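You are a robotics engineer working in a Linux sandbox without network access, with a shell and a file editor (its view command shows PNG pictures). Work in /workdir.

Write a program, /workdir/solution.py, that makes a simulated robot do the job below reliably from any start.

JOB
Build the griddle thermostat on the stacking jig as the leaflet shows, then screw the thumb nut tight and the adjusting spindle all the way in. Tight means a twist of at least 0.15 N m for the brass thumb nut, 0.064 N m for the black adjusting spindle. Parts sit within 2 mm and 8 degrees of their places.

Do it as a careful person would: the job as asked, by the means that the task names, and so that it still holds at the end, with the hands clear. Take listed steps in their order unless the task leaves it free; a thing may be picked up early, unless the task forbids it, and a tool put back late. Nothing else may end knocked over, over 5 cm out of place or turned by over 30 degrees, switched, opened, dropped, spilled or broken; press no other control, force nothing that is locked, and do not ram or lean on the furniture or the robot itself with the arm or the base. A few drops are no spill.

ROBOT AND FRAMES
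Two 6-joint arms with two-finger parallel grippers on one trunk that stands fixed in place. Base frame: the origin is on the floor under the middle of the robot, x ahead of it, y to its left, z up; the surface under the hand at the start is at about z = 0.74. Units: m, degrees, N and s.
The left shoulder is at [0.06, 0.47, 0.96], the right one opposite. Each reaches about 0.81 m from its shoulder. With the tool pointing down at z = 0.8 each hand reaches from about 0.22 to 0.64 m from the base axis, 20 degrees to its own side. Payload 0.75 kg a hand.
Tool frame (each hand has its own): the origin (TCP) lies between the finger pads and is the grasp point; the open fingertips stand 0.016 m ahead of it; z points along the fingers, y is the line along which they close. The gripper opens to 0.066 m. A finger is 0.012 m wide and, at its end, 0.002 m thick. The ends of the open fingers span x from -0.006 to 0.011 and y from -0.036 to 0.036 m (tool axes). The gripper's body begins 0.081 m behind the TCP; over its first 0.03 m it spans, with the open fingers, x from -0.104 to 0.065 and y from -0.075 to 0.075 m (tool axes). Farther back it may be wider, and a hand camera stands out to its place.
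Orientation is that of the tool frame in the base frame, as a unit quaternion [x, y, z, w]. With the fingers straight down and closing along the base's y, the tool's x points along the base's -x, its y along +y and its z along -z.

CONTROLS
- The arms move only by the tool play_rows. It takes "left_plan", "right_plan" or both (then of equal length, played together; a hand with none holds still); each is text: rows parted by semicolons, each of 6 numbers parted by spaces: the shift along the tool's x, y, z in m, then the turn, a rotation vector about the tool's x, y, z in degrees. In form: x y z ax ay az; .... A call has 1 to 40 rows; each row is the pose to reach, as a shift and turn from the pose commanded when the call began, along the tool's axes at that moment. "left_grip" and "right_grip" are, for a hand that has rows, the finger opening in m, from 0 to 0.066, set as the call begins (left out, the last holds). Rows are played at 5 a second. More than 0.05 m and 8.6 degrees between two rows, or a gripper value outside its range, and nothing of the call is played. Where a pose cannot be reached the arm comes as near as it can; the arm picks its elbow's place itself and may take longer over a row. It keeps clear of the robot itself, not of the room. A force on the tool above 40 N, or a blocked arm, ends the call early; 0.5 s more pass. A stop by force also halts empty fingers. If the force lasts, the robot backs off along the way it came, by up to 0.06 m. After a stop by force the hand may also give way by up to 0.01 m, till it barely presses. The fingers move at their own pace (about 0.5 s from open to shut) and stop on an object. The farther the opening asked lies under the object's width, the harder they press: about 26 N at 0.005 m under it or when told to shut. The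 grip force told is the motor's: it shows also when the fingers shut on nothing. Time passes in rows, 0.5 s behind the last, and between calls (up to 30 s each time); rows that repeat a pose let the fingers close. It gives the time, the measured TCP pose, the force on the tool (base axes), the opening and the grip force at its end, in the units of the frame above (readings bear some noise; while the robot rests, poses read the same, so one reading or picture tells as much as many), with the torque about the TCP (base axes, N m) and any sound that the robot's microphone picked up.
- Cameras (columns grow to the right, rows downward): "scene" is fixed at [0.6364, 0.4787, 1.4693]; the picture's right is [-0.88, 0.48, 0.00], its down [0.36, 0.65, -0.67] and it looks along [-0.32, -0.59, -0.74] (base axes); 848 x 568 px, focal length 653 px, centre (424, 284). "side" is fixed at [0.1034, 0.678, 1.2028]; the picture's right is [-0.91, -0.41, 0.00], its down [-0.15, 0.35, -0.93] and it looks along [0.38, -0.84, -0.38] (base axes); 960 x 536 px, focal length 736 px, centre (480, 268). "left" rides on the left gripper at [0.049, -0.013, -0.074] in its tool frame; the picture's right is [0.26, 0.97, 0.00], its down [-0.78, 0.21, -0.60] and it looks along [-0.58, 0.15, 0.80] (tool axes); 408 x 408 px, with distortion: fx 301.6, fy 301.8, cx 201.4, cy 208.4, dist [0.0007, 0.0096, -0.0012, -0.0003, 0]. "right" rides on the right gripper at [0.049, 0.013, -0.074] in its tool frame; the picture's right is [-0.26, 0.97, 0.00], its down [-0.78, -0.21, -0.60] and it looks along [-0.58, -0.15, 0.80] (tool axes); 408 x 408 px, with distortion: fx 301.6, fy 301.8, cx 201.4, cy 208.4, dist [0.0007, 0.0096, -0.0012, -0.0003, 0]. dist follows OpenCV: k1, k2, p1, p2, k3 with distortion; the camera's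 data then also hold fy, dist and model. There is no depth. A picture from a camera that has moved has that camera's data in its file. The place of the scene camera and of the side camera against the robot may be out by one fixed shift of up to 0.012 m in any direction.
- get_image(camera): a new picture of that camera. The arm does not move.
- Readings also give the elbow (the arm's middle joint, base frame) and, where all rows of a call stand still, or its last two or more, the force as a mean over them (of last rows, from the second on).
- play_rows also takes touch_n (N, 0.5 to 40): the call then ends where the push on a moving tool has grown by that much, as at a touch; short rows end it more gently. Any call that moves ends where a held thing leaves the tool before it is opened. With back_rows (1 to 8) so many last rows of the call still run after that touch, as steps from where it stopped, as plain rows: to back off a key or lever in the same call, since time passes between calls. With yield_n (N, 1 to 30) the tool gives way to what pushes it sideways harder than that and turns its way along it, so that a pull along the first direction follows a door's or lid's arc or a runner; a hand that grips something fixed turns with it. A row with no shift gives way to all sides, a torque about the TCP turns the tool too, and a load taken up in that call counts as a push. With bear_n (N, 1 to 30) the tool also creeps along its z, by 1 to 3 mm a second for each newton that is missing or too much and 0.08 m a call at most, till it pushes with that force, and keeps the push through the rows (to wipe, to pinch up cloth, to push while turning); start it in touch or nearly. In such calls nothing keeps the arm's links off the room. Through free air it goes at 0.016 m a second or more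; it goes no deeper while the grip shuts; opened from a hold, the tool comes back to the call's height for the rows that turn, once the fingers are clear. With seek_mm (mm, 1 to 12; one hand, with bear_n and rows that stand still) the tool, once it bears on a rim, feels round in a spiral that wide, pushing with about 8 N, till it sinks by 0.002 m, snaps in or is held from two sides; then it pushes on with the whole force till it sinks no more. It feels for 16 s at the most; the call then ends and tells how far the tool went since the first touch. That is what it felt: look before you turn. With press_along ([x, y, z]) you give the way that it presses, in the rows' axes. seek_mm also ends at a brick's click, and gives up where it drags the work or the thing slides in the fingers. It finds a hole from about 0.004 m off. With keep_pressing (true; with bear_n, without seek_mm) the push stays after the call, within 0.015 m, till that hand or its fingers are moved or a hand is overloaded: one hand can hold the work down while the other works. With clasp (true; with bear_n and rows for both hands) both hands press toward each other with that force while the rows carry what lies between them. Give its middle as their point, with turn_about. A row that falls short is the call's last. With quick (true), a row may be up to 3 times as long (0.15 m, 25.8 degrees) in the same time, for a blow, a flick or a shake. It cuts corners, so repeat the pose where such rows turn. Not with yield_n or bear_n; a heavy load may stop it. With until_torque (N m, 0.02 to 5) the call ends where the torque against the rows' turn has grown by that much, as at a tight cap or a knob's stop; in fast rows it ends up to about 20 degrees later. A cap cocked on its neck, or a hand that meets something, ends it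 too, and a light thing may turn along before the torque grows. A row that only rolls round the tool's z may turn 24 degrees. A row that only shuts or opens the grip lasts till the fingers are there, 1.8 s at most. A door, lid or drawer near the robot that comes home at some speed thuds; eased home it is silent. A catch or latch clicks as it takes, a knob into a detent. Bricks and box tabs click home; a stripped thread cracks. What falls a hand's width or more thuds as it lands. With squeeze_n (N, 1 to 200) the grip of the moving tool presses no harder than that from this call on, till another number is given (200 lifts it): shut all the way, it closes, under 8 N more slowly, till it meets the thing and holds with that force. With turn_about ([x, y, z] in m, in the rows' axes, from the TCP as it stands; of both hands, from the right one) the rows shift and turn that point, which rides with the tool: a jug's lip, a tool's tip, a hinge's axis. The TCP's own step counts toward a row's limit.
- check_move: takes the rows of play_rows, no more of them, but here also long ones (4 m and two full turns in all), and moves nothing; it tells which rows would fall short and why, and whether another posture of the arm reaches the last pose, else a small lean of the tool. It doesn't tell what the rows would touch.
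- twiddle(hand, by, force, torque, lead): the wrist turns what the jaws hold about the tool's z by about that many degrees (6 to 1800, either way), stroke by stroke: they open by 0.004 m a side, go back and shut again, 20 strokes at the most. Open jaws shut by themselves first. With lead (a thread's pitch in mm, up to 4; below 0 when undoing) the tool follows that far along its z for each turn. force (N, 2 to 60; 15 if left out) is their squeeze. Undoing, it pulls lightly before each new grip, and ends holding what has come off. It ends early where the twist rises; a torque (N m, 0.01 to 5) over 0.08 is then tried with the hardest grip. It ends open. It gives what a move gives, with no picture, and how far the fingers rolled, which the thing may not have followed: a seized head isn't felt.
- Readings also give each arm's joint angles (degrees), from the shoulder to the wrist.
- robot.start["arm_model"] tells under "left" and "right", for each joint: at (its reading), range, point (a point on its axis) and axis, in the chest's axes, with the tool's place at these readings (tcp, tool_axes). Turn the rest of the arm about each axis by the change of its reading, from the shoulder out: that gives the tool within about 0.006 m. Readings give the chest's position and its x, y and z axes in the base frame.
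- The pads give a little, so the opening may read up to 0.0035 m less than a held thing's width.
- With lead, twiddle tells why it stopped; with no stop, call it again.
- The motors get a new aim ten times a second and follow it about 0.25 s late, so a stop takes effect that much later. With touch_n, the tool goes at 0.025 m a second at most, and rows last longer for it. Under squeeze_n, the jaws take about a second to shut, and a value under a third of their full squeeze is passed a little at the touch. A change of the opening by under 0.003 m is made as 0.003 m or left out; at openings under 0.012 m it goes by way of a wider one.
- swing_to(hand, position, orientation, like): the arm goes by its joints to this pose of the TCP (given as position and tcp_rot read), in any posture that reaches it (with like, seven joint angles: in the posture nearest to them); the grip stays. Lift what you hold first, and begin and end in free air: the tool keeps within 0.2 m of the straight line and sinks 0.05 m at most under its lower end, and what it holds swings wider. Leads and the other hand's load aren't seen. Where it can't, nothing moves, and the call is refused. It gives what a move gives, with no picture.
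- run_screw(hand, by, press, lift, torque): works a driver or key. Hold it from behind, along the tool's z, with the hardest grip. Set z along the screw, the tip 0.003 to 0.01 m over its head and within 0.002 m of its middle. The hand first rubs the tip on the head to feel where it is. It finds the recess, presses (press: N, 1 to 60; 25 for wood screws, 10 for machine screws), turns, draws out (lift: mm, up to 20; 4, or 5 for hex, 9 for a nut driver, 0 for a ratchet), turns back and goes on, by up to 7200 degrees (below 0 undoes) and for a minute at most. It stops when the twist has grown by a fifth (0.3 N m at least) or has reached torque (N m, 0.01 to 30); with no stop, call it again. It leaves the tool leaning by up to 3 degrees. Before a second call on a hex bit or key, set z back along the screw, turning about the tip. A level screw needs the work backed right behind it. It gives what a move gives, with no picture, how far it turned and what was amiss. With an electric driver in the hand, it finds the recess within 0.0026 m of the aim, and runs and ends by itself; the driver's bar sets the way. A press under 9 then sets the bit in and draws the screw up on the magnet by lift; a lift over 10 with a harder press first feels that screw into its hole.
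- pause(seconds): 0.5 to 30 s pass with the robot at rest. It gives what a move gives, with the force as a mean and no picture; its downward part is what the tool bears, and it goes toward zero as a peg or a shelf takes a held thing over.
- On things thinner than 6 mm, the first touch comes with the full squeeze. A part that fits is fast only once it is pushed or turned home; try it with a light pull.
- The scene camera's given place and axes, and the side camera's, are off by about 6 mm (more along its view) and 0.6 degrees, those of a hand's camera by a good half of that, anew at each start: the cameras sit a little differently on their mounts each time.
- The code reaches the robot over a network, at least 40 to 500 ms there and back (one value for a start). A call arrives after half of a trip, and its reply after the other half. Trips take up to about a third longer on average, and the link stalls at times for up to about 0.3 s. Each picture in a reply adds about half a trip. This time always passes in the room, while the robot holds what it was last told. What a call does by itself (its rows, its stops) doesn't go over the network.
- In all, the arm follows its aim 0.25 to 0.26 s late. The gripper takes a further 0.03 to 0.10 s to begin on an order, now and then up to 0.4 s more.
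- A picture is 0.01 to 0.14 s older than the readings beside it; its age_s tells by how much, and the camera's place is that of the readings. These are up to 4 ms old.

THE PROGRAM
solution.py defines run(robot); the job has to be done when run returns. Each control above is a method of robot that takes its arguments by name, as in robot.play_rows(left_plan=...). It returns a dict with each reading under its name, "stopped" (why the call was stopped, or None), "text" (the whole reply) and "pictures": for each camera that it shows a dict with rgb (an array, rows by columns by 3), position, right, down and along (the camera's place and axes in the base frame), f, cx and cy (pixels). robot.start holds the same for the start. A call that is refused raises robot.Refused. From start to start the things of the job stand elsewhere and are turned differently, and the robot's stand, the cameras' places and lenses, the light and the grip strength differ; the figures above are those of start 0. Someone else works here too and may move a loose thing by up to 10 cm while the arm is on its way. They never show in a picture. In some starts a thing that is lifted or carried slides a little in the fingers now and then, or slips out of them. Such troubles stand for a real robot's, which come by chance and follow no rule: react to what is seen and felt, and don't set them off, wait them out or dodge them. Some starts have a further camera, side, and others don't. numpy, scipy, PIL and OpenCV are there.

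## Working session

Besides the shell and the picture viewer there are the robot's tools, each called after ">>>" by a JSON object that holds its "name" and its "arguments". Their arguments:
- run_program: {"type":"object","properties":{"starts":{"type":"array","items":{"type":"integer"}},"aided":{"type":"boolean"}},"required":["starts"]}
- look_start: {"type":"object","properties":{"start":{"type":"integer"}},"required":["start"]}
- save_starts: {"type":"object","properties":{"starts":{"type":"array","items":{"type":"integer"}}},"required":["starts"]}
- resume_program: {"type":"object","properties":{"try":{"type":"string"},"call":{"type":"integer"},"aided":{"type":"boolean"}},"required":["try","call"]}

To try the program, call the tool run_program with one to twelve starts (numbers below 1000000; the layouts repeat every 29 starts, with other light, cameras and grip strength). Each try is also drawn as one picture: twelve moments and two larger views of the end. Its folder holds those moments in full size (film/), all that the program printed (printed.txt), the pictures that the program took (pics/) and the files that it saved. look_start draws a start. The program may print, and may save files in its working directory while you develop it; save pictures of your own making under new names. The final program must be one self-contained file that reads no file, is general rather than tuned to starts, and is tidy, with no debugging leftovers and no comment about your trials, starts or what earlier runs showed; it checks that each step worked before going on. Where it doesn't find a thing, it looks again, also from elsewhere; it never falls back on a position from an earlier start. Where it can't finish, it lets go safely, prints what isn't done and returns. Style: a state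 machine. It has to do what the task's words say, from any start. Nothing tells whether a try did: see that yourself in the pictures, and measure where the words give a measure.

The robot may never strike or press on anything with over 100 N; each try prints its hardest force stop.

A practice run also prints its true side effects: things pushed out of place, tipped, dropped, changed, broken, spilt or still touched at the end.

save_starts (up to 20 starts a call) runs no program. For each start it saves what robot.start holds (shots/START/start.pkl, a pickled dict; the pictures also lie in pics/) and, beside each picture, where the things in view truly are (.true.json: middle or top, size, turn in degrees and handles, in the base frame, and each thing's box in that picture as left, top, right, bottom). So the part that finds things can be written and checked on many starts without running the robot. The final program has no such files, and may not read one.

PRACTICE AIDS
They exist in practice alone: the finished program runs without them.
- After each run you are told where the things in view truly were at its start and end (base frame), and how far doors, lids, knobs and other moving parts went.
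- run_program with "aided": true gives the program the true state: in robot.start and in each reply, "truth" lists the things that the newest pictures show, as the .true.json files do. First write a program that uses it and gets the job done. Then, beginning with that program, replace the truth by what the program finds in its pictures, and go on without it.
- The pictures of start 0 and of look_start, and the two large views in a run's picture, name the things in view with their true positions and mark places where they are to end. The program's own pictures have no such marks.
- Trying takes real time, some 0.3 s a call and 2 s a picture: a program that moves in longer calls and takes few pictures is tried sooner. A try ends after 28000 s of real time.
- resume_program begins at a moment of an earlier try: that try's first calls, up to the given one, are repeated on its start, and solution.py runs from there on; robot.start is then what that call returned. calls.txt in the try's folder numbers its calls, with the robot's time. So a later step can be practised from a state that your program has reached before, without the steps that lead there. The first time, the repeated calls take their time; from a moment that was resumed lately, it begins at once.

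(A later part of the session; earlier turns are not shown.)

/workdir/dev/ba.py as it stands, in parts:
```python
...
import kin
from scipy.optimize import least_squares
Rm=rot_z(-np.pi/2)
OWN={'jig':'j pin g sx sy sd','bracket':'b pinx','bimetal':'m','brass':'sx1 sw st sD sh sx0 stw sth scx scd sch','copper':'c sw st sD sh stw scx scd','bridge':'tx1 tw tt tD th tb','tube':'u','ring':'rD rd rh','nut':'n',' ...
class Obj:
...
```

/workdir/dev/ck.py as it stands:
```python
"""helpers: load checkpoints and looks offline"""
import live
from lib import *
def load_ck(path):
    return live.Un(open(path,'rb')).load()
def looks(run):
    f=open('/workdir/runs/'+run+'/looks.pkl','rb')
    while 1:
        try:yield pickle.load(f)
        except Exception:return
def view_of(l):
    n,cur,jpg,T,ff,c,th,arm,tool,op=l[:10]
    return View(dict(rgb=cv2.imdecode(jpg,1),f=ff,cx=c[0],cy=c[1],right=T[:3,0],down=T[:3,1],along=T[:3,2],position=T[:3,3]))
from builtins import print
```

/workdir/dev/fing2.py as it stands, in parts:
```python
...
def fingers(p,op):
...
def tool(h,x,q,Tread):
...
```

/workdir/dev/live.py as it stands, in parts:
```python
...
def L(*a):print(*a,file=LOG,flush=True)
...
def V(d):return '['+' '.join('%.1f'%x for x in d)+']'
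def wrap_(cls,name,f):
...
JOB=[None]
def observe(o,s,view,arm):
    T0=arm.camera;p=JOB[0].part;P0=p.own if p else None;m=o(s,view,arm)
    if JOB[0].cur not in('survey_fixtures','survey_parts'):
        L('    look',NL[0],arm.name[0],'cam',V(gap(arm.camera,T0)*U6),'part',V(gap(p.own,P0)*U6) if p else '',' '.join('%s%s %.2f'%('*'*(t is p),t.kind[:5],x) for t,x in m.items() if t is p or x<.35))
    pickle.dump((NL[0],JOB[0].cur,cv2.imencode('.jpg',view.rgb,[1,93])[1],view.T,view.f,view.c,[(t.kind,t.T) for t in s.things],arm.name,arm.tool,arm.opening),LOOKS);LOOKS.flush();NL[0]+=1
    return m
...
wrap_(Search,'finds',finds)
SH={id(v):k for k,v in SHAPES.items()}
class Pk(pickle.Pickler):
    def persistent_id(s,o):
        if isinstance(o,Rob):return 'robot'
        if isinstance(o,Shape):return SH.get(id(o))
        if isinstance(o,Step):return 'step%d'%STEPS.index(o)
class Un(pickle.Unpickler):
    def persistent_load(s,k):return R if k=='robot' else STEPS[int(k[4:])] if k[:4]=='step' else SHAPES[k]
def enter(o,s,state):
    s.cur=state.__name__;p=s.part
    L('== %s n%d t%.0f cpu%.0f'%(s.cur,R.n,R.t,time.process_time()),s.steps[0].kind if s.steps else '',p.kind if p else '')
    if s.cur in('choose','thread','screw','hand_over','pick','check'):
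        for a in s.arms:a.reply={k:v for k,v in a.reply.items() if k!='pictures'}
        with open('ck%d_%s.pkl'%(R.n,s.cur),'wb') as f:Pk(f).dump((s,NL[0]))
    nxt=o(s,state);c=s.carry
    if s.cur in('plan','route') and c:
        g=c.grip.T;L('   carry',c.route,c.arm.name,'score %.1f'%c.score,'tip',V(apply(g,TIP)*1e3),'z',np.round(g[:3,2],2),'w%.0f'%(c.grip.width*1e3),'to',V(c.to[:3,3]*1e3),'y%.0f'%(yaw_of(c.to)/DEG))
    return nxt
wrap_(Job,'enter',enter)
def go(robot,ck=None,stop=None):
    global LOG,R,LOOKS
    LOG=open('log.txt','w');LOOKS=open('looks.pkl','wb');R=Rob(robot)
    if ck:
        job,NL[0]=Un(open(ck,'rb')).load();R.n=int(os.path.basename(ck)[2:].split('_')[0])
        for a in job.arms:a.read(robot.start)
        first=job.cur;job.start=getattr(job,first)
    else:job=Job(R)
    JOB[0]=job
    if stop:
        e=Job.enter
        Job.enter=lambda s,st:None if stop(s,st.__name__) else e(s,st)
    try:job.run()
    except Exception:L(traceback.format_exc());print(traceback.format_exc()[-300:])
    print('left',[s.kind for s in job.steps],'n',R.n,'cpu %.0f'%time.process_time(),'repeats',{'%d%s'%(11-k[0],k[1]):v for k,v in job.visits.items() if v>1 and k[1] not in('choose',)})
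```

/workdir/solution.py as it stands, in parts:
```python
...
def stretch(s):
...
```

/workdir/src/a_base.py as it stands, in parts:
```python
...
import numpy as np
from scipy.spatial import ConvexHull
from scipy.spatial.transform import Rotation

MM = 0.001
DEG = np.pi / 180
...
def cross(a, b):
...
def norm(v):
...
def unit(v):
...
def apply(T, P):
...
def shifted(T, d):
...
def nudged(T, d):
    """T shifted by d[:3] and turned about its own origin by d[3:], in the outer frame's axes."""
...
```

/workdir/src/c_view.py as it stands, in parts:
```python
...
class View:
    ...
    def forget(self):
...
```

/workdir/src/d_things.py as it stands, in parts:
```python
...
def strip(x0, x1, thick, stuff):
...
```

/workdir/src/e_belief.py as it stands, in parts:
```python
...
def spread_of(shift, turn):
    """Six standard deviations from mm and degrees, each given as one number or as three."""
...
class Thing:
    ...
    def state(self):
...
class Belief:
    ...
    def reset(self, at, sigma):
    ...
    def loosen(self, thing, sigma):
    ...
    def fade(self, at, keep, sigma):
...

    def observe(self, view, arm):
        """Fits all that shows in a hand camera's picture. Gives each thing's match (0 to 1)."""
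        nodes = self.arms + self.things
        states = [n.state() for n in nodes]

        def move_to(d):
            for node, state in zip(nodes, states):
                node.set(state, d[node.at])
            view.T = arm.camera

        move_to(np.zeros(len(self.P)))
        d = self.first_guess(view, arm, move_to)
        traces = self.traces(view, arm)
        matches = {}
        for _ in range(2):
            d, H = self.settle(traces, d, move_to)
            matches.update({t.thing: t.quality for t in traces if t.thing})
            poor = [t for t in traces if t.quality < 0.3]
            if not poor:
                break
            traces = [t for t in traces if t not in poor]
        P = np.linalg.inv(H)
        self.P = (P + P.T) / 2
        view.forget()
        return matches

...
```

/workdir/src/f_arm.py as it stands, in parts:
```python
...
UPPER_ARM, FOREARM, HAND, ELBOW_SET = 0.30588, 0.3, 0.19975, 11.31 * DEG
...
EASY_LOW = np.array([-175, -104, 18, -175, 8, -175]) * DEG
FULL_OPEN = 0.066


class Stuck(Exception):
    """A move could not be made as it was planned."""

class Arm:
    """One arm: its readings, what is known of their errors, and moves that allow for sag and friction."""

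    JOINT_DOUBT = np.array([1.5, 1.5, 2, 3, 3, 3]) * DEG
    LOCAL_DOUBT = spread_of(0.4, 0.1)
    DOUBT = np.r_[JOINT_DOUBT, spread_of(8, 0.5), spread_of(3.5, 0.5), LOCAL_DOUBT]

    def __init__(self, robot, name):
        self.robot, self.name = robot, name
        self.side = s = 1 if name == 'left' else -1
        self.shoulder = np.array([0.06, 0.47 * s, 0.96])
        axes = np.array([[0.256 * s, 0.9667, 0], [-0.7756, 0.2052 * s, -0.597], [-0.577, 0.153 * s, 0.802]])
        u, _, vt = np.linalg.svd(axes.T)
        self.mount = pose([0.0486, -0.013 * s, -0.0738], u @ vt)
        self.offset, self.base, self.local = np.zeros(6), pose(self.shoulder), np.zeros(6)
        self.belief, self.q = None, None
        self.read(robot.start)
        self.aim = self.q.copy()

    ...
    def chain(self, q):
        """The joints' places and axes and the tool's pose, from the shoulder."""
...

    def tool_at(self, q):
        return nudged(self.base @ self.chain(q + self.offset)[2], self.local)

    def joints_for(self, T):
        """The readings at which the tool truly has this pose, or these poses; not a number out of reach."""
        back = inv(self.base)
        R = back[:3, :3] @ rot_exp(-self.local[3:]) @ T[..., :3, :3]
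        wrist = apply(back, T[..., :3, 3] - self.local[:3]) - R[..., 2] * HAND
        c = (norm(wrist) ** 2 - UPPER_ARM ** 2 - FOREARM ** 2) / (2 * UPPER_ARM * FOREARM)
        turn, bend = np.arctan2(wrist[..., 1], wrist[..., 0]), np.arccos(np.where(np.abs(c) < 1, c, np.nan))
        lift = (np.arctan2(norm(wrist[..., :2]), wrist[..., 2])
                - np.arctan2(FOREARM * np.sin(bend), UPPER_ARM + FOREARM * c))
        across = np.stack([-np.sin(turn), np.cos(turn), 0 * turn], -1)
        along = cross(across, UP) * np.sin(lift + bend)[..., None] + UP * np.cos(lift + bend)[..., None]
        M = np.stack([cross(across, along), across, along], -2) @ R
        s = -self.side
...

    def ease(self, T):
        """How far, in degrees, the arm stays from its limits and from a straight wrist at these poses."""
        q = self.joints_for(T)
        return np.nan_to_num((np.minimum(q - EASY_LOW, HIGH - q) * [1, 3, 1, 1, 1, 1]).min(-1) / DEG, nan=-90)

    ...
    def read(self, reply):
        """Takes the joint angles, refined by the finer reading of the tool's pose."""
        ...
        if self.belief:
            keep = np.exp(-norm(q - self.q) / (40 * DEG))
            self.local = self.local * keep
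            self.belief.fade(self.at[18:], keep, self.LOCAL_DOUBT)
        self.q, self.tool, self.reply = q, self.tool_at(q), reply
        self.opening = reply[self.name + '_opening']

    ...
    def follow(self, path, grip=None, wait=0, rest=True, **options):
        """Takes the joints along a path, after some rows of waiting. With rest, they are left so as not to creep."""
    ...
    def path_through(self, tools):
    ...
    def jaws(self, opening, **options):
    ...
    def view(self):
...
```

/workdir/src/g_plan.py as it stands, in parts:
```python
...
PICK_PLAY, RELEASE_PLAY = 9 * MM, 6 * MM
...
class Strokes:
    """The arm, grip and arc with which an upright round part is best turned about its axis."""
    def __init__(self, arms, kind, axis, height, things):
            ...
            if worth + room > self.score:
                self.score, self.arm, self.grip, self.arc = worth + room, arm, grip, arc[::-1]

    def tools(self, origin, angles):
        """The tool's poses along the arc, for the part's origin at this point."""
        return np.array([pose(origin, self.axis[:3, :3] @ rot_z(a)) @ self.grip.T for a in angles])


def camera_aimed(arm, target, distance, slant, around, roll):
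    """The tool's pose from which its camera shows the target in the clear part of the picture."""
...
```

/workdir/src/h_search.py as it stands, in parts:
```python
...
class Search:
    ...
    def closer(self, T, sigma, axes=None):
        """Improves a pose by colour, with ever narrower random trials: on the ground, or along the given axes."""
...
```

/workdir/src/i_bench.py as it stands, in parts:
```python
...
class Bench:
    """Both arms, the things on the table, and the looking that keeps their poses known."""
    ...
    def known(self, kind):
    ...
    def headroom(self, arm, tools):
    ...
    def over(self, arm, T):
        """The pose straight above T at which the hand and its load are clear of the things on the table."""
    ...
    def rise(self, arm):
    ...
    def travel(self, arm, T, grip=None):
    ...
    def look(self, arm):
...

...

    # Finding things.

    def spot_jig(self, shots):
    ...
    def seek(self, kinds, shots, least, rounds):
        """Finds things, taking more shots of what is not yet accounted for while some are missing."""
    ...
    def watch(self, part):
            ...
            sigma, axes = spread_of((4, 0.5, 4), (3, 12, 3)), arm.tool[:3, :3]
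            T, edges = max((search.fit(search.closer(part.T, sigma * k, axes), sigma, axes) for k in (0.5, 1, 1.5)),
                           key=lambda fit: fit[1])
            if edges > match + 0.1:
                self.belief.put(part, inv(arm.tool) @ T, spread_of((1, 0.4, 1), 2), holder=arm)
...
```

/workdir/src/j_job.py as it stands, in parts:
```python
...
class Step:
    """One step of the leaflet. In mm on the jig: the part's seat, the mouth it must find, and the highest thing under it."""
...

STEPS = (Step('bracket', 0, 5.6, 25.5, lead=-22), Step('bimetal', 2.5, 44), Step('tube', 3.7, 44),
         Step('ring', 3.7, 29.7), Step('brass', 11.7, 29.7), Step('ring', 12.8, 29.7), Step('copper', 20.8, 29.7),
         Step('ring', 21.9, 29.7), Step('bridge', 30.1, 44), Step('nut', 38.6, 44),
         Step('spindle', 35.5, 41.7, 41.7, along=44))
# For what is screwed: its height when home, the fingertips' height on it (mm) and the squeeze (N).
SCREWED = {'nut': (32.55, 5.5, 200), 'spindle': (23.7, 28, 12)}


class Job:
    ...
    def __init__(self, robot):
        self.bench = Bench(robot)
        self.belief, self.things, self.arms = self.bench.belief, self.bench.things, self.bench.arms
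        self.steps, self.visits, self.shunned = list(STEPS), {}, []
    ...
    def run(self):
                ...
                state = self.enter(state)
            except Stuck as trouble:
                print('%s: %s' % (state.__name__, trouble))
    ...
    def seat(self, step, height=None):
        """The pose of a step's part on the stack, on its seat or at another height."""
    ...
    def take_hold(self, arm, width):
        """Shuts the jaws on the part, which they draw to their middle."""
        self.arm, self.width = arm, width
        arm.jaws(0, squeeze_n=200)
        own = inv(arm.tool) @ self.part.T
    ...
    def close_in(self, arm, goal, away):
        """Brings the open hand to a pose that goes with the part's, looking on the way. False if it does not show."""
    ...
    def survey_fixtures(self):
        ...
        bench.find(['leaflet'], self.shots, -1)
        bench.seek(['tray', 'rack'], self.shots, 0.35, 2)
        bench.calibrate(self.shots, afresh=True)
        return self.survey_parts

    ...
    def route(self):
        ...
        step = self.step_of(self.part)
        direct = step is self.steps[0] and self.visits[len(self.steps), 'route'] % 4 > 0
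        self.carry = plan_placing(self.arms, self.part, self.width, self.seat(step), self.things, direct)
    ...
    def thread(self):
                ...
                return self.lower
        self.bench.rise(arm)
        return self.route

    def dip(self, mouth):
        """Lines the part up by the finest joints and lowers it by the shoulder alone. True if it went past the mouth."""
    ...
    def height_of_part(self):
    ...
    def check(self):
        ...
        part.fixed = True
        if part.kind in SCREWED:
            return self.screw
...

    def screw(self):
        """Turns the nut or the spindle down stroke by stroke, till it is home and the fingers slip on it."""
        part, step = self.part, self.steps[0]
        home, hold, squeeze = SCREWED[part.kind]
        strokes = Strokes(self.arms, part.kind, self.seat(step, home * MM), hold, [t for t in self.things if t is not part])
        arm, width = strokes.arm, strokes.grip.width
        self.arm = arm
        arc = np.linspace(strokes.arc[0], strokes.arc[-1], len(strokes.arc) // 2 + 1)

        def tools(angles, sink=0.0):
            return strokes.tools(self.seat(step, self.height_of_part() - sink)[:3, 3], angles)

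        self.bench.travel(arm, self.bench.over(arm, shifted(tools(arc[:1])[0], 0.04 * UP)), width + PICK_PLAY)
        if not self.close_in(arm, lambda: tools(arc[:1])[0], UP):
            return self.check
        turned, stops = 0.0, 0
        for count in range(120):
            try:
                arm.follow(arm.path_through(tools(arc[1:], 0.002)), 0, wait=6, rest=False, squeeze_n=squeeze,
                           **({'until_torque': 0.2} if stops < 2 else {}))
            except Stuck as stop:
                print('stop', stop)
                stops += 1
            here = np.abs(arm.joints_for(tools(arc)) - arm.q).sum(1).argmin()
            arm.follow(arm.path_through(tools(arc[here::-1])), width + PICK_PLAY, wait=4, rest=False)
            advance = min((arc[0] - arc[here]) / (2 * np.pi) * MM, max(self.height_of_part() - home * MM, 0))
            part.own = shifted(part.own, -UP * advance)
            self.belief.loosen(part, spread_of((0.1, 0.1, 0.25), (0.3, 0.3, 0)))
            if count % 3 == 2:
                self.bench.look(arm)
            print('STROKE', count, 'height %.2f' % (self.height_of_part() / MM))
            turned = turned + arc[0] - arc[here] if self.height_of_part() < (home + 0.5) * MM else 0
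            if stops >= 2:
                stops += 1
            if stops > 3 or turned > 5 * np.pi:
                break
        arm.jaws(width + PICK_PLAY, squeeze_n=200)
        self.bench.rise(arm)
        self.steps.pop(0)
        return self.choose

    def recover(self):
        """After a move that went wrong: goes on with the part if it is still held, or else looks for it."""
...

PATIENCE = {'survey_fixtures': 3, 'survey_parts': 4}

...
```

View /workdir/v/a.png

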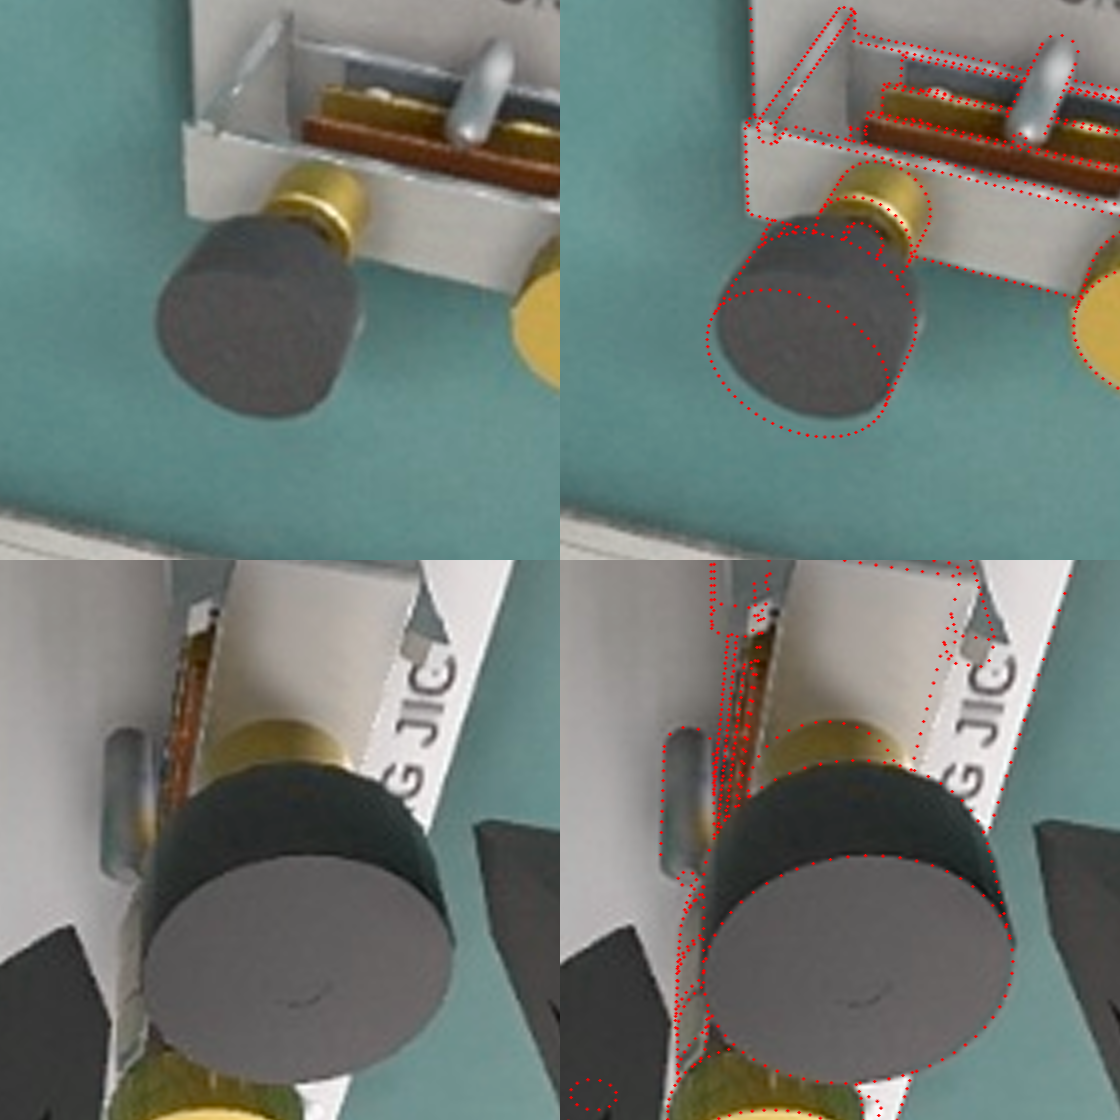

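View /workdir/runs/024_start30/film.png

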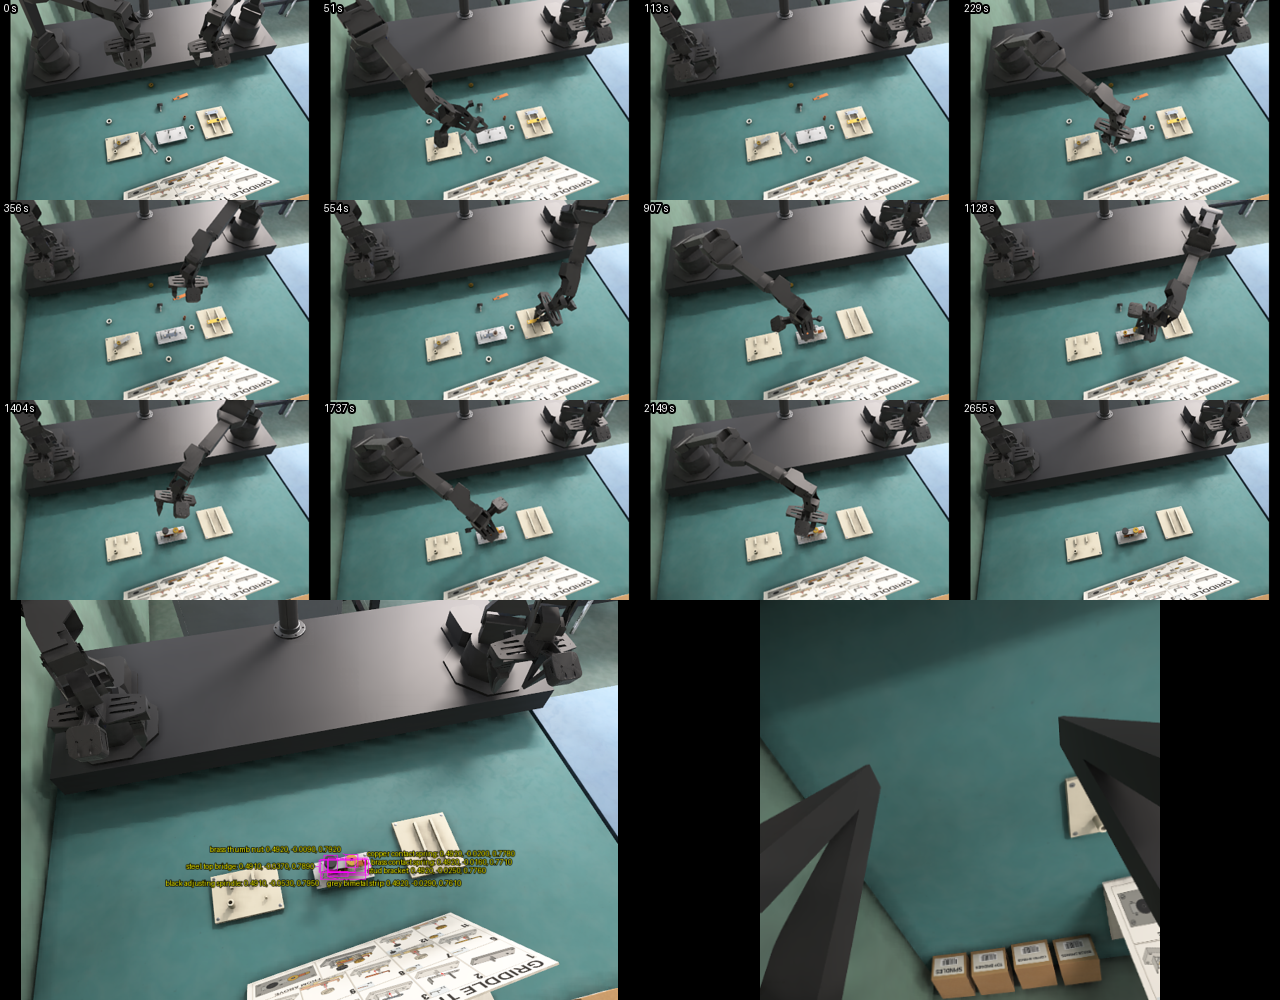

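```bash
cd /workdir && ls -la --time-style=full-iso runs/025_start*/stretch.pkl runs/025_start*/solution.py | awk '{print $7,$9}'; cp -r src src_024 && python3 - <<'E'
import re
def sub(f,a,b,n=1):
    s=open(f).read();assert s.count(a)>=1,(f,a);open(f,'w').write(s.replace(a,b) if n==0 else s.replace(a,b,n))
f='src/f_arm.py'
sub(f,"FULL_OPEN = 0.066\n","FULL_OPEN = 0.066\nSTRETCHED = 42 * DEG\n")
sub(f,'''class Arm:
''','''def fading(shift, out, bend):
    """Toward full stretch, the offset of an arm's base fades from its readings. Gives the change, and the elbow's turn."""
    full = np.sum(out * shift, -1) / (FOREARM * np.sin(bend / 2)) + 1e-9
    turn = np.clip(full, -8 * DEG, 8 * DEG)
    return (turn / full - 1)[..., None] * shift - out * (turn ** 2 * FOREARM / 4)[..., None], turn


def elbow_cosine(wrist):
    return (norm(wrist) ** 2 - UPPER_ARM ** 2 - FOREARM ** 2) / (2 * UPPER_ARM * FOREARM)


class Arm:
''')
sub(f,"    LOCAL_DOUBT = spread_of(0.4, 0.1)\n","    LOCAL_DOUBT = spread_of(0.4, 0.1)\n")
sub(f,"        self.belief, self.q = None, None\n","        self.shift, self.stretch_doubt = np.zeros(3), spread_of(0.3, 0.01)\n        self.belief, self.q = None, None\n")
sub(f,'''    def tool_at(self, q):
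        return nudged(self.base @ self.chain(q + self.offset)[2], self.local)
''','''    def stretch(self, q):
        """The direction from the shoulder to the wrist, and the elbow's bend."""
        return unit(self.chain(q + self.offset)[0][4]), q[2] + self.offset[2] - ELBOW_SET

    def tool_at(self, q):
        faded = fading(self.shift, *self.stretch(q))[0]
        return nudged(self.base @ shifted(self.chain(q + self.offset)[2], faded), self.local)
''')
sub(f,'''        c = (norm(wrist) ** 2 - UPPER_ARM ** 2 - FOREARM ** 2) / (2 * UPPER_ARM * FOREARM)
        turn, bend =''','''        true_bend, faded, turn = np.arccos(np.minimum(elbow_cosine(wrist + self.shift), 1)), 0, 8 * DEG
        for _ in range(3):
            faded, turn = fading(self.shift, unit(wrist), np.maximum(true_bend + turn, DEG))
        wrist = wrist - faded
        c = np.where(true_bend > 0, elbow_cosine(wrist), 1)
        turn, bend =''')
sub(f,"* [1, 3, 1, 1, 1, 1]).min(-1)","* [1, 3, 0.65, 1, 1, 1]).min(-1)")
sub(f,'''            keep = np.exp(-norm(q - self.q) / (40 * DEG))
            self.local = self.local * keep
            self.belief.fade(self.at[18:], keep, self.LOCAL_DOUBT)
''','''            was, now = np.maximum(STRETCHED - np.array([self.q[2], q[2]]), 0) / DEG
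            keep = np.exp(-norm(q - self.q) / (40 * DEG) - abs(now - was) / 40)
            self.local = self.local * keep
            self.belief.fade(self.at[18:], keep, self.LOCAL_DOUBT + now * self.stretch_doubt)
''')
f='src/e_belief.py'
sub(f,'''    def observe(self, view, arm):
        """Fits all that shows in a hand camera's picture. Gives each thing's match (0 to 1)."""
        nodes = self.arms + self.things
        states = [n.state() for n in nodes]
''','''    def observe(self, view, arm):
        """Fits all that shows in a hand camera's picture. Gives each thing's match (0 to 1)."""
        states, P = [n.state() for n in self.arms + self.things], self.P
        matches = self.fit(view, arm, states)
        if max((match for thing, match in matches.items() if thing.kind in FIXTURES), default=1) < 0.42:
            P[arm.at[18:], arm.at[18:]] += spread_of(3, 0.3) ** 2
            self.P = P
            matches = self.fit(view, arm, states)
        view.forget()
        return matches

    def fit(self, view, arm, states):
        nodes = self.arms + self.things
''')
sub(f,'''        self.P = (P + P.T) / 2
        view.forget()
''','''        self.P = (P + P.T) / 2
''')
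f='src/i_bench.py'
sub(f,'''    # Finding things.
''','''    def gauge_stretch(self):
        """Learns, from a look at the jig with each arm at full stretch, how its readings fail there."""
        middle, seen = apply(self.known('jig')[0].T, SHAPES['jig'].centre), []
        for k, arm in enumerate(self.arms):
            side = np.arctan2(*(arm.shoulder - middle)[1::-1])
            tools = np.array([camera_aimed(arm, middle, 0.22, slant * DEG, side, roll * DEG)
                              for roll in (40, 140, 220, 320) for slant in np.arange(-25, 70, 0.1)])
            miss = np.abs(np.nan_to_num(arm.joints_for(tools)[:, 2]) - 23 * DEG)
            miss += (arm.ease(tools) < 1) + (self.headroom(arm, tools) < 0)
            if miss.min() < 4 * DEG:
                arm.shift, arm.stretch_doubt = np.zeros(3), spread_of(0.3, 0.01)
                self.travel(arm, tools[miss.argmin()], FULL_OPEN)
                self.look(arm)
                seen.append((k, arm.stretch(arm.q), arm.local[:3]))
        apart = np.subtract(*(arm.base[:3, 3] - arm.shoulder for arm in self.arms))

        def misfit(x):
            shifts = x.reshape(2, 3) * MM
            return np.concatenate([x / 7, (shifts[0] - shifts[1] - apart) / (2.5 * MM)]
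                                  + [(fading(shifts[k], *stretch)[0] - faded) / (0.5 * MM) for k, stretch, faded in seen])

        fits = [least_squares(misfit, np.array([a, -a, 0, b, b, 0])) for a in (-7, 0, 7) for b in (-7, 0, 7)]
        for arm, shift in zip(self.arms, min(fits, key=lambda fit: fit.cost).x.reshape(2, 3) * MM):
            arm.shift, arm.stretch_doubt, arm.local = shift, spread_of(0.05, 0.005), np.zeros(6)
            self.belief.reset(arm.at[18:], arm.LOCAL_DOUBT)
            arm.read(arm.reply)

    # Finding things.
''')
sub(f,"            T, edges = max((search.fit(search.closer(part.T, sigma * k, axes), sigma, axes) for k in (0.5, 1, 1.5)),\n                           key=lambda fit: fit[1])\n",
"            starts = [part.T] + [search.closer(part.T, sigma * k, axes) for k in (0.5, 1, 1.5)]\n            T, edges = max((search.fit(start, sigma, axes) for start in starts), key=lambda fit: fit[1])\n")
sub('src/a_base.py',"from scipy.spatial import ConvexHull\n","from scipy.optimize import least_squares\nfrom scipy.spatial import ConvexHull\n")
f='src/j_job.py'
sub(f,'''        bench.seek(['tray', 'rack'], self.shots, 0.35, 2)
''','''        bench.seek(['tray', 'rack'], self.shots, 0.35, 2)
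        bench.gauge_stretch()
''')
E
cat dev/t21.py
```

```text
19:18:09.887688377 runs/025_start1/solution.py
19:20:49.763090050 runs/025_start1/stretch.pkl
19:18:09.706236477 runs/025_start29/solution.py
19:20:52.575702351 runs/025_start29/stretch.pkl
19:18:09.351806469 runs/025_start30/solution.py
19:21:03.560082919 runs/025_start30/stretch.pkl
from sv import *
STACK=(('bracket',0),('bimetal',2.5),('tube',3.7),('ring',3.7),('brass',11.7),('ring',12.8),('copper',20.8),('ring',21.9),('bridge',30.1),('nut',32.57),('spindle',23.7))
def tp(t,k):
    T=true_pose(t);n=NAMES[t['name']];sh=SHAPES[n];c=np.array(t['centre'])
    if n=='bridge' and t['tilt']>3:
        R={7:rot_x(-42*DEG),14:rot_x(-34*DEG),26:rot_y(13*DEG),17:rot_y(10*DEG),24:rot_y(8*DEG)}.get(k,rot_x(np.pi)@rot_y(11*DEG));R=rot_z(t['yaw']*DEG)@R;T=pose(c-R@sh.centre,R)
    if n=='tube' and t['tilt']>45:R=rot_z((t['yaw']-90)*DEG)@rot_y(np.pi/2);T=pose(c-R@sh.centre,R)
    return T
st=pickle.load(open('/workdir/shots/0/start.pkl','rb'))
for k in [int(a) for a in sys.argv[1:]]:
    A=[Arm(Fake(st),h) for h in('left','right')];off=np.r_[SHIFT.get(k,(0,0)),0];Rm=rot_z(-np.pi/2)
    TH=[Thing(n,pose(p+off,Rm)) for n,p in(('jig',(0.492,-0.008,0.754)),('rack',(0.472,0.176,0.74)),('tray',(0.492,-0.230,0.74)))]
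    lf=[t for f in glob.glob(f'/workdir/shots/{k}/pics/*.true.json') for t in json.load(open(f))['things'] if t['name']=='leaflet']
    if lf:TH.append(Thing('leaflet',pose(lf[0]['centre'][:2]+[.74],rot_z(lf[0]['yaw']*DEG))))
    G=Ground(TH[:3]);loose=[Thing(NAMES[t['name']],tp(t,k)) for t in truth(k)]
    for t in loose:t.own[2,3]-=G.gaps(t.shape,t.T[None])[0]
    TH+=loose;out=[];t0=time.time()
    for kind,z in STACK:
        c=[t for t in loose if t.kind==kind]
        if not c:out.append(kind+' unseen');continue
        p=c[0];loose.remove(p);goal=TH[0].T@pose([44*MM*(kind=='spindle'),0,z*MM]);c=plan_carry(A,p,goal,TH)
        if c is None:
            O=[t for t in TH if t is not p];S1,S2=Stance(A,kind,p.T,O),Stance(A,kind,goal,O,seat=True);n=[(S.scores>-99).sum() for S in(S1,S2)]
            out.append('%s NONE %s yaw %.0f reach %s best %.0f %.0f'%(kind,np.round(p.T[:3,3],3),yaw_of(p.T)/DEG,np.array(n),Carry(S1).score,Carry(S2).score))
        elif c.route!='goal' or c.score<-11 or kind in STRIPS and c.grip.width!=.016:
            out.append('%s %s %s %.0f w%.0f h%.0f'%(kind,c.route,c.arm.name[0],c.score,c.grip.width*1e3,(c.to-goal)[2,3]*1e3*(c.route=='goal')))
            if 0:
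                p.holder=c.arm;p.own=inv(c.grip.T);g,air=plan_handover([a for a in A if a is not c.arm][0],p,c.grip.width,goal,TH);p.holder=None
                out.append('air %s'%(None if g is None else [np.round(x,2).tolist() for x in(apply(c.grip.T,TIP)*1e3,apply(g.T,TIP)*1e3,air[:3,3],(air@c.grip.T)[:3,2],(air@g.T)[:3,2])]))
        p.own=goal
        if 0:s=Strokes(A,kind,goal,5.5 if kind=='nut' else 28,[t for t in TH if t is not p]);out.append('[%s %.0f° l%.0f]'%(s.arm.name[0],(s.arc[0]-s.arc[-1])/DEG,np.arcsin(s.grip.T[2,0])/DEG) if s.score>-np.inf else '[NO STROKES]')
    print(k,'; '.join(out),'%.0fs'%(time.time()-t0),flush=True)
```

```bash
cd /workdir/dev && export OPENBLAS_NUM_THREADS=1 && sed -i 's/^        if 0:s=Strokes/        if kind in("nut","spindle"):s=Strokes/' t21.py && (timeout 560 python3 t21.py 0 2 4 6 8 10 12 14 16 18 20 22 24 26 28 > /tmp/p0.txt 2>&1 & timeout 560 python3 t21.py 1 3 5 7 9 11 13 15 17 19 21 25 27 23 > /tmp/p1.txt 2>&1; wait); sort -n /tmp/p0.txt /tmp/p1.txt | cut -c1-420
```

```text
0 copper goal l -4 w1 h0; [r 129° l-35]; spindle table l -3 w25 h-0; [r 141° l-14] 2s
1 copper goal l -4 w1 h0; [r 129° l-35]; [r 141° l-14] 2s
2 bimetal goal l -15 w16 h8; brass goal l -5 w1 h0; copper table l -1 w16 h-0; [r 99° l-40]; [r 123° l-35] 11s
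3 ring NONE [ 0.63 -0.03  0.74] yaw -67 reach [ 10 747] best -inf 0; brass goal l -6 w1 h0; copper goal r -3 w1 h0; bridge goal r -3 w15 h0; [r 141° l-8]; [r 144° l-8] 7s
4 copper goal l -4 w1 h0; [r 129° l-35]; [r 141° l-14] 2s
5 bracket table r -3 w6 h-0; [r 129° l-35]; [r 141° l-14] 3s
6 bracket table r -1 w6 h-0; brass goal l -6 w1 h0; copper goal r -3 w1 h0; bridge goal r -3 w15 h0; [r 141° l-8]; [r 144° l-8] 4s
7 brass goal l -6 w1 h0; bridge goal r -5 w15 h0; [r 141° l-8]; [r 144° l-8] 4s
8 [r 129° l-35]; [r 141° l-14] 3s
9 copper table r -4 w1 h-0; [r 129° l-35]; spindle table r -4 w25 h-0; [r 141° l-14] 8s
10 brass goal l -6 w1 h0; bridge hand r 0 w16 h-0; [r 141° l-8]; [r 144° l-8] 2s
11 [r 129° l-35]; spindle table r -3 w25 h-0; [r 141° l-14] 4s
12 [r 129° l-35]; spindle table l -3 w25 h-0; [r 141° l-14] 3s
13 copper goal l -4 w1 h0; bridge goal r -3 w15 h0; [r 129° l-35]; spindle NONE [0.51 0.   0.76] yaw -141 reach [ 32 447] best -inf 0; [r 141° l-14] 4s
14 copper table r -13 w16 h-0; bridge goal r -4 w15 h0; [r 129° l-35]; [r 141° l-14] 6s
15 brass goal l -6 w1 h0; copper table l -5 w1 h-0; bridge goal r -3 w15 h0; [r 141° l-8]; [r 144° l-8] 5s
16 copper goal r -6 w1 h0; bridge goal r -3 w15 h0; [r 129° l-35]; [r 141° l-14] 7s
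17 copper table l -2 w16 h-0; [r 129° l-35]; [r 141° l-14] 3s
18 [r 129° l-35]; [r 141° l-14] 3s
19 bridge goal r -3 w15 h0; [r 129° l-35]; [r 141° l-14] 3s
20 bimetal goal r -12 w16 h16; brass table l -3 w1 h-0; bridge goal r -3 w15 h0; [r 141° l-8]; [r 144° l-8] 16s
21 copper goal l -4 w1 h0; bridge hand r -1 w16 h-0; [r 129° l-35]; spindle table l -5 w25 h-0; [r 141° l-14] 3s
22 bridge goal r -3 w15 h0; [r 129° l-35]; [r 141° l-14] 4s
23 bimetal goal l -26 w7 h16; tube NONE [0.62 0.1  0.75] yaw -98 reach [ 29 253] best -inf -1; brass goal l -11 w1 h0; copper table l -1 w16 h-0; bridge goal r -5 w15 h0; [r 57° l-40]; [r 90° l-40] 108s
24 bimetal goal l -15 w16 h8; brass goal l -5 w1 h0; copper table l -4 w16 h-0; [r 99° l-40]; [r 123° l-35] 13s
25 copper goal l -4 w1 h0; bridge goal r -3 w15 h0; [r 129° l-35]; [r 141° l-14] 3s
26 bimetal goal r -4 w7 h0; [r 144° l-8]; [r 144° l-8] 5s
27 [r 129° l-35]; [r 141° l-14] 4s
28 copper goal l -4 w1 h0; bridge goal r -3 w15 h0; [r 129° l-35]; [r 141° l-14] 4s
```

```bash
cd /workdir && python3 - <<'E'
def sub(f,a,b):
    s=open(f).read();assert s.count(a)==1,(f,a,s.count(a));open(f,'w').write(s.replace(a,b))
f='src/j_job.py'
s=open(f).read()
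i,j=s.index('    def screw(self):'),s.index('    def recover(self):')
s=s[:i]+'''    def screw(self):
        """Brings the open hand round the nut or the spindle, at the start of its arc."""
        part, thread = self.part, THREADS[self.part.kind]
        self.strokes = Strokes(self.arms, part.kind, self.seat(self.steps[0], thread.home), thread.hold,
                               [t for t in self.things if t is not part])
        self.arm = arm = self.strokes.arm
        self.turns, self.heights, self.stops = 0.0, [], []
        self.bench.travel(arm, self.bench.over(arm, shifted(self.along_arc()[0], 0.04 * UP)), self.strokes.opening)
        return self.stroke if self.close_in(arm, lambda: self.along_arc()[0], UP) else self.check

    def along_arc(self, sink=0.0):
        return self.strokes.tools(self.seat(self.steps[0], self.height_of_part() - sink)[:3, 3])

    def stroke(self):
        """Turns the part by one arc or till it resists with its full twist, and goes back with open jaws."""
        arm, part, thread = self.arm, self.part, THREADS[self.part.kind]
        feel = {'until_torque': thread.twist} if len(self.stops) < 2 else {}
        try:
            arm.follow(arm.path_through(self.along_arc(0.002)[1:]), 0, wait=6, rest=False, squeeze_n=thread.squeeze, **feel)
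            self.stops = self.stops * (not feel)
        except Stuck as stop:
            if 'torque' in str(stop) and self.height_of_part() < thread.home + 1.2 * MM:
                self.stops.append(self.turns)
        tools = self.along_arc()
        here = np.abs(arm.joints_for(tools) - arm.q).sum(1).argmin()
        arm.follow(arm.path_through(tools[here::-1]), self.strokes.opening, wait=4, rest=False)
        turns = (self.strokes.arc[0] - self.strokes.arc[here]) / (2 * np.pi)
        self.turns += turns
        part.own = shifted(part.own, -UP * np.clip(self.height_of_part() - thread.home, 0, turns * thread.pitch))
        self.belief.loosen(part, spread_of((0.05, 0.05, 0.4), (0.2, 0.2, 0)))
        return self.judge

    def judge(self):
        """Looks how far down the part is. It is tight when it is home, resists, and no longer follows the fingers."""
        thread = THREADS[self.part.kind]
        if self.bench.look(self.arm).get(self.part, 0) < 0.3:
            self.bench.rise(self.arm)
            return self.check
        height = self.height_of_part()
        self.heights.append((self.turns, height))
        idle = self.turns - max([0] + [turns for turns, was in self.heights if was > height + 0.5 * MM])
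        if idle < 2.5 and not (len(self.stops) == 2 and self.turns > self.stops[1] + 0.55):
            return self.stroke
        self.bench.rise(self.arm)
        if height > thread.home + 1.5 * MM:
            return self.check
        self.steps.pop(0)
        return self.choose

'''+s[j:]
open(f,'w').write(s)
sub(f,'''STEPS = (''','''class Thread:
    """How a part is screwed: its height when home and the fingertips' height on it (mm), squeeze (N) and twist (N m)."""

    def __init__(self, home, hold, squeeze, twist):
        self.home, self.hold, self.squeeze, self.twist, self.pitch = home * MM, hold, squeeze, twist, MM


STEPS = (''')
sub(f,'''Step('spindle', 35.5, 41.7, 41.7, along=44))
# For what is screwed: its height when home, the fingertips' height on it (mm) and the squeeze (N).
SCREWED = {'nut': (32.55, 5.5, 200), 'spindle': (23.7, 28, 12)}
''','''Step('spindle', 31, 41.7, 41.7, along=44))
THREADS = {'nut': Thread(32.6, 5.5, 28, 0.2), 'spindle': Thread(24.6, 28, 13, 0.1)}
''')
sub(f,"in SCREWED:","in THREADS:")
sub(f,"PATIENCE = {'survey_fixtures': 3, 'survey_parts': 4}","PATIENCE = {'survey_fixtures': 3, 'survey_parts': 4, 'stroke': 120, 'judge': 120}")
sub(f,"except Stuck as trouble:","except (Stuck, self.refused) as trouble:")
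sub(f,"        self.bench = Bench(robot)\n","        self.bench, self.refused = Bench(robot), robot.Refused\n")
sub(f,"direct = step is self.steps[0] and self.visits[len(self.steps), 'route'] % 4 > 0","direct = step is self.steps[0] and self.misses < 2")
sub(f,'''        self.bench.rise(arm)
        return self.route

    def dip''','''        return self.back_off

    def back_off(self):
        """Lifts the part off the stack after a try that failed."""
        self.misses += 1
        self.bench.rise(self.arm)
        return self.route

    def dip''')
sub(f,'''        else:
            self.bench.rise(arm)
            return self.route
''','''        else:
            return self.back_off
''')
sub(f,"        self.arm, self.width = arm, width\n","        self.arm, self.width, self.misses = arm, width, 0\n")
f='src/g_plan.py'
sub(f,'''self.score, self.arm, self.grip, self.arc = worth + room, arm, grip, arc[::-1]

    def tools(self, origin, angles):''','''self.score, self.arm, self.grip, self.opening = worth + room, arm, grip, grip.width + PICK_PLAY
                self.arc = np.linspace(arc[-1], arc[0], len(arc) // 2 + 1)
        if self.score == -np.inf:
            raise Stuck('no room to turn the %s' % kind)

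    def tools(self, origin):''')
sub(f,"@ self.grip.T for a in angles])","@ self.grip.T for a in self.arc])")
f='dev/live.py'
sub(f,"        if isinstance(o,Shape)","        if o is getattr(R,'Refused',1):return 'refused'\n        if isinstance(o,Shape)")
sub(f,"return R if k=='robot' else","return R if k=='robot' else getattr(R,'Refused',Stuck) if k=='refused' else")
sub(f,"    L('== %s n%d","    if s.cur not in('stroke','judge'):L('== %s n%d")
sub(f,"    nxt=o(s,state);c=s.carry\n","""    nxt=o(s,state);c=s.carry
    if s.cur=='judge':L('   STROKE n%d turns %.2f h %.2f stops %d'%(R.n,s.turns,s.height_of_part()*1e3,len(s.stops)),TQ[0])
    if s.cur=='survey_fixtures':L('   shifts',[V(a.shift*1e3) for a in s.arms],'bases',[V((a.base[:3,3]-a.shoulder)*1e3) for a in s.arms])
""")
sub(f,"SH={id(v)","""TQ=['']
def play(o,s,aims,grip=None,**k):
    try:o(s,aims,grip,**k)
    finally:
        j=JOB[0]
        if j.cur=='stroke' and grip==0:
            r=s.reply;F=np.array(r[s.name+'_ft_force']);M=np.array(r[s.name+'_torque'])+cross(s.tool[:3,3]-j.part.T[:3,3],F)
            TQ[0]='F%s Mz %.3f grip %.1f op %.1f'%(V(F),M[2],r[s.name+'_gripper_force'],s.opening*1e3)
wrap_(Arm,'play',play)
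SH={id(v)""")
sub(f,"k[1] not in('choose',)","k[1] not in('choose','judge')")
sub(f,"if JOB[0].cur not in('survey_fixtures','survey_parts'):","if JOB[0].cur not in('survey_fixtures','survey_parts','judge'):")
sub('dev/t21.py',"if kind in(\"nut\",\"spindle\"):s=Strokes","if kind in(\"nut\",\"spindle\") and 0:s=Strokes")
E
cat > build.py <<'E'
import glob
parts=[open(f).read().strip('\n') for f in sorted(glob.glob('/workdir/src/*.py'))]
open('/workdir/solution.py','w').write('\n\n\n'.join(parts)+'\n')
E
cat > dev/wrap.py <<'E'
"""wrap.py 'full starts' [ck] -> dev solution.py; starts not listed stop before screwing"""
import sys
open('/workdir/solution.py','w').write('''import os,sys
os.environ['OPENBLAS_NUM_THREADS']='1'
sys.path.insert(0,'/workdir/dev')
import live
FULL=%r
def stop(job,name):return name=='screw' and FULL!='all' and os.getcwd().split('start')[-1].split('_')[0] not in FULL.split()
def run(robot):live.go(robot,ck=%r,stop=stop)
'''%(sys.argv[1],sys.argv[2] if len(sys.argv)>2 else None))
E
python3 dev/wrap.py '58 31'; cd dev; export OPENBLAS_NUM_THREADS=1; cat > t23.py <<'E'
from ck import *
job,_=load_ck('/workdir/runs/024_start29/ck92_thread.pkl');a=job.arms[1]
for sh in([-10,-2,-2],[10,5,2],[3,3,0]):
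    a.shift=np.array(sh)*MM
    for q3 in(100,60,45,40,35,30,25,22,20):
        q=np.array([47,60,q3,3,70,10])*DEG;print('%.2f'%np.abs((a.joints_for(a.tool_at(q))-q)/DEG).max(),'(%.2f)'%(norm(gap(a.tool_at(a.joints_for(a.tool_at(q))),a.tool_at(q))[:3])*1e3),end=' ')
    print()
E
python3 t23.py; ls /workdir/runs/025_start1
```

```text
0.00 (0.00) 0.00 (0.00) 0.00 (0.01) 0.02 (0.02) 0.09 (0.08) 0.04 (0.05) 0.06 (0.07) 0.07 (0.07) 0.08 (0.07) 
0.00 (0.00) 0.00 (0.00) 0.01 (0.01) 0.03 (0.03) 0.04 (0.03) 0.06 (0.03) 0.10 (0.03) 0.17 (0.03) 0.44 (0.02) 
0.00 (0.00) 0.00 (0.00) 0.00 (0.00) 0.00 (0.00) 0.00 (0.00) 0.02 (0.01) 0.09 (0.04) 0.16 (0.02) 0.44 (0.02) 
calls.txt
film
film.png
log.txt
looks.pkl
pics
printed.txt
solution.py
stretch.pkl
```

```bash
cd /workdir && python3 dev/wrap.py '29 31'
```

```text
(no output)
```

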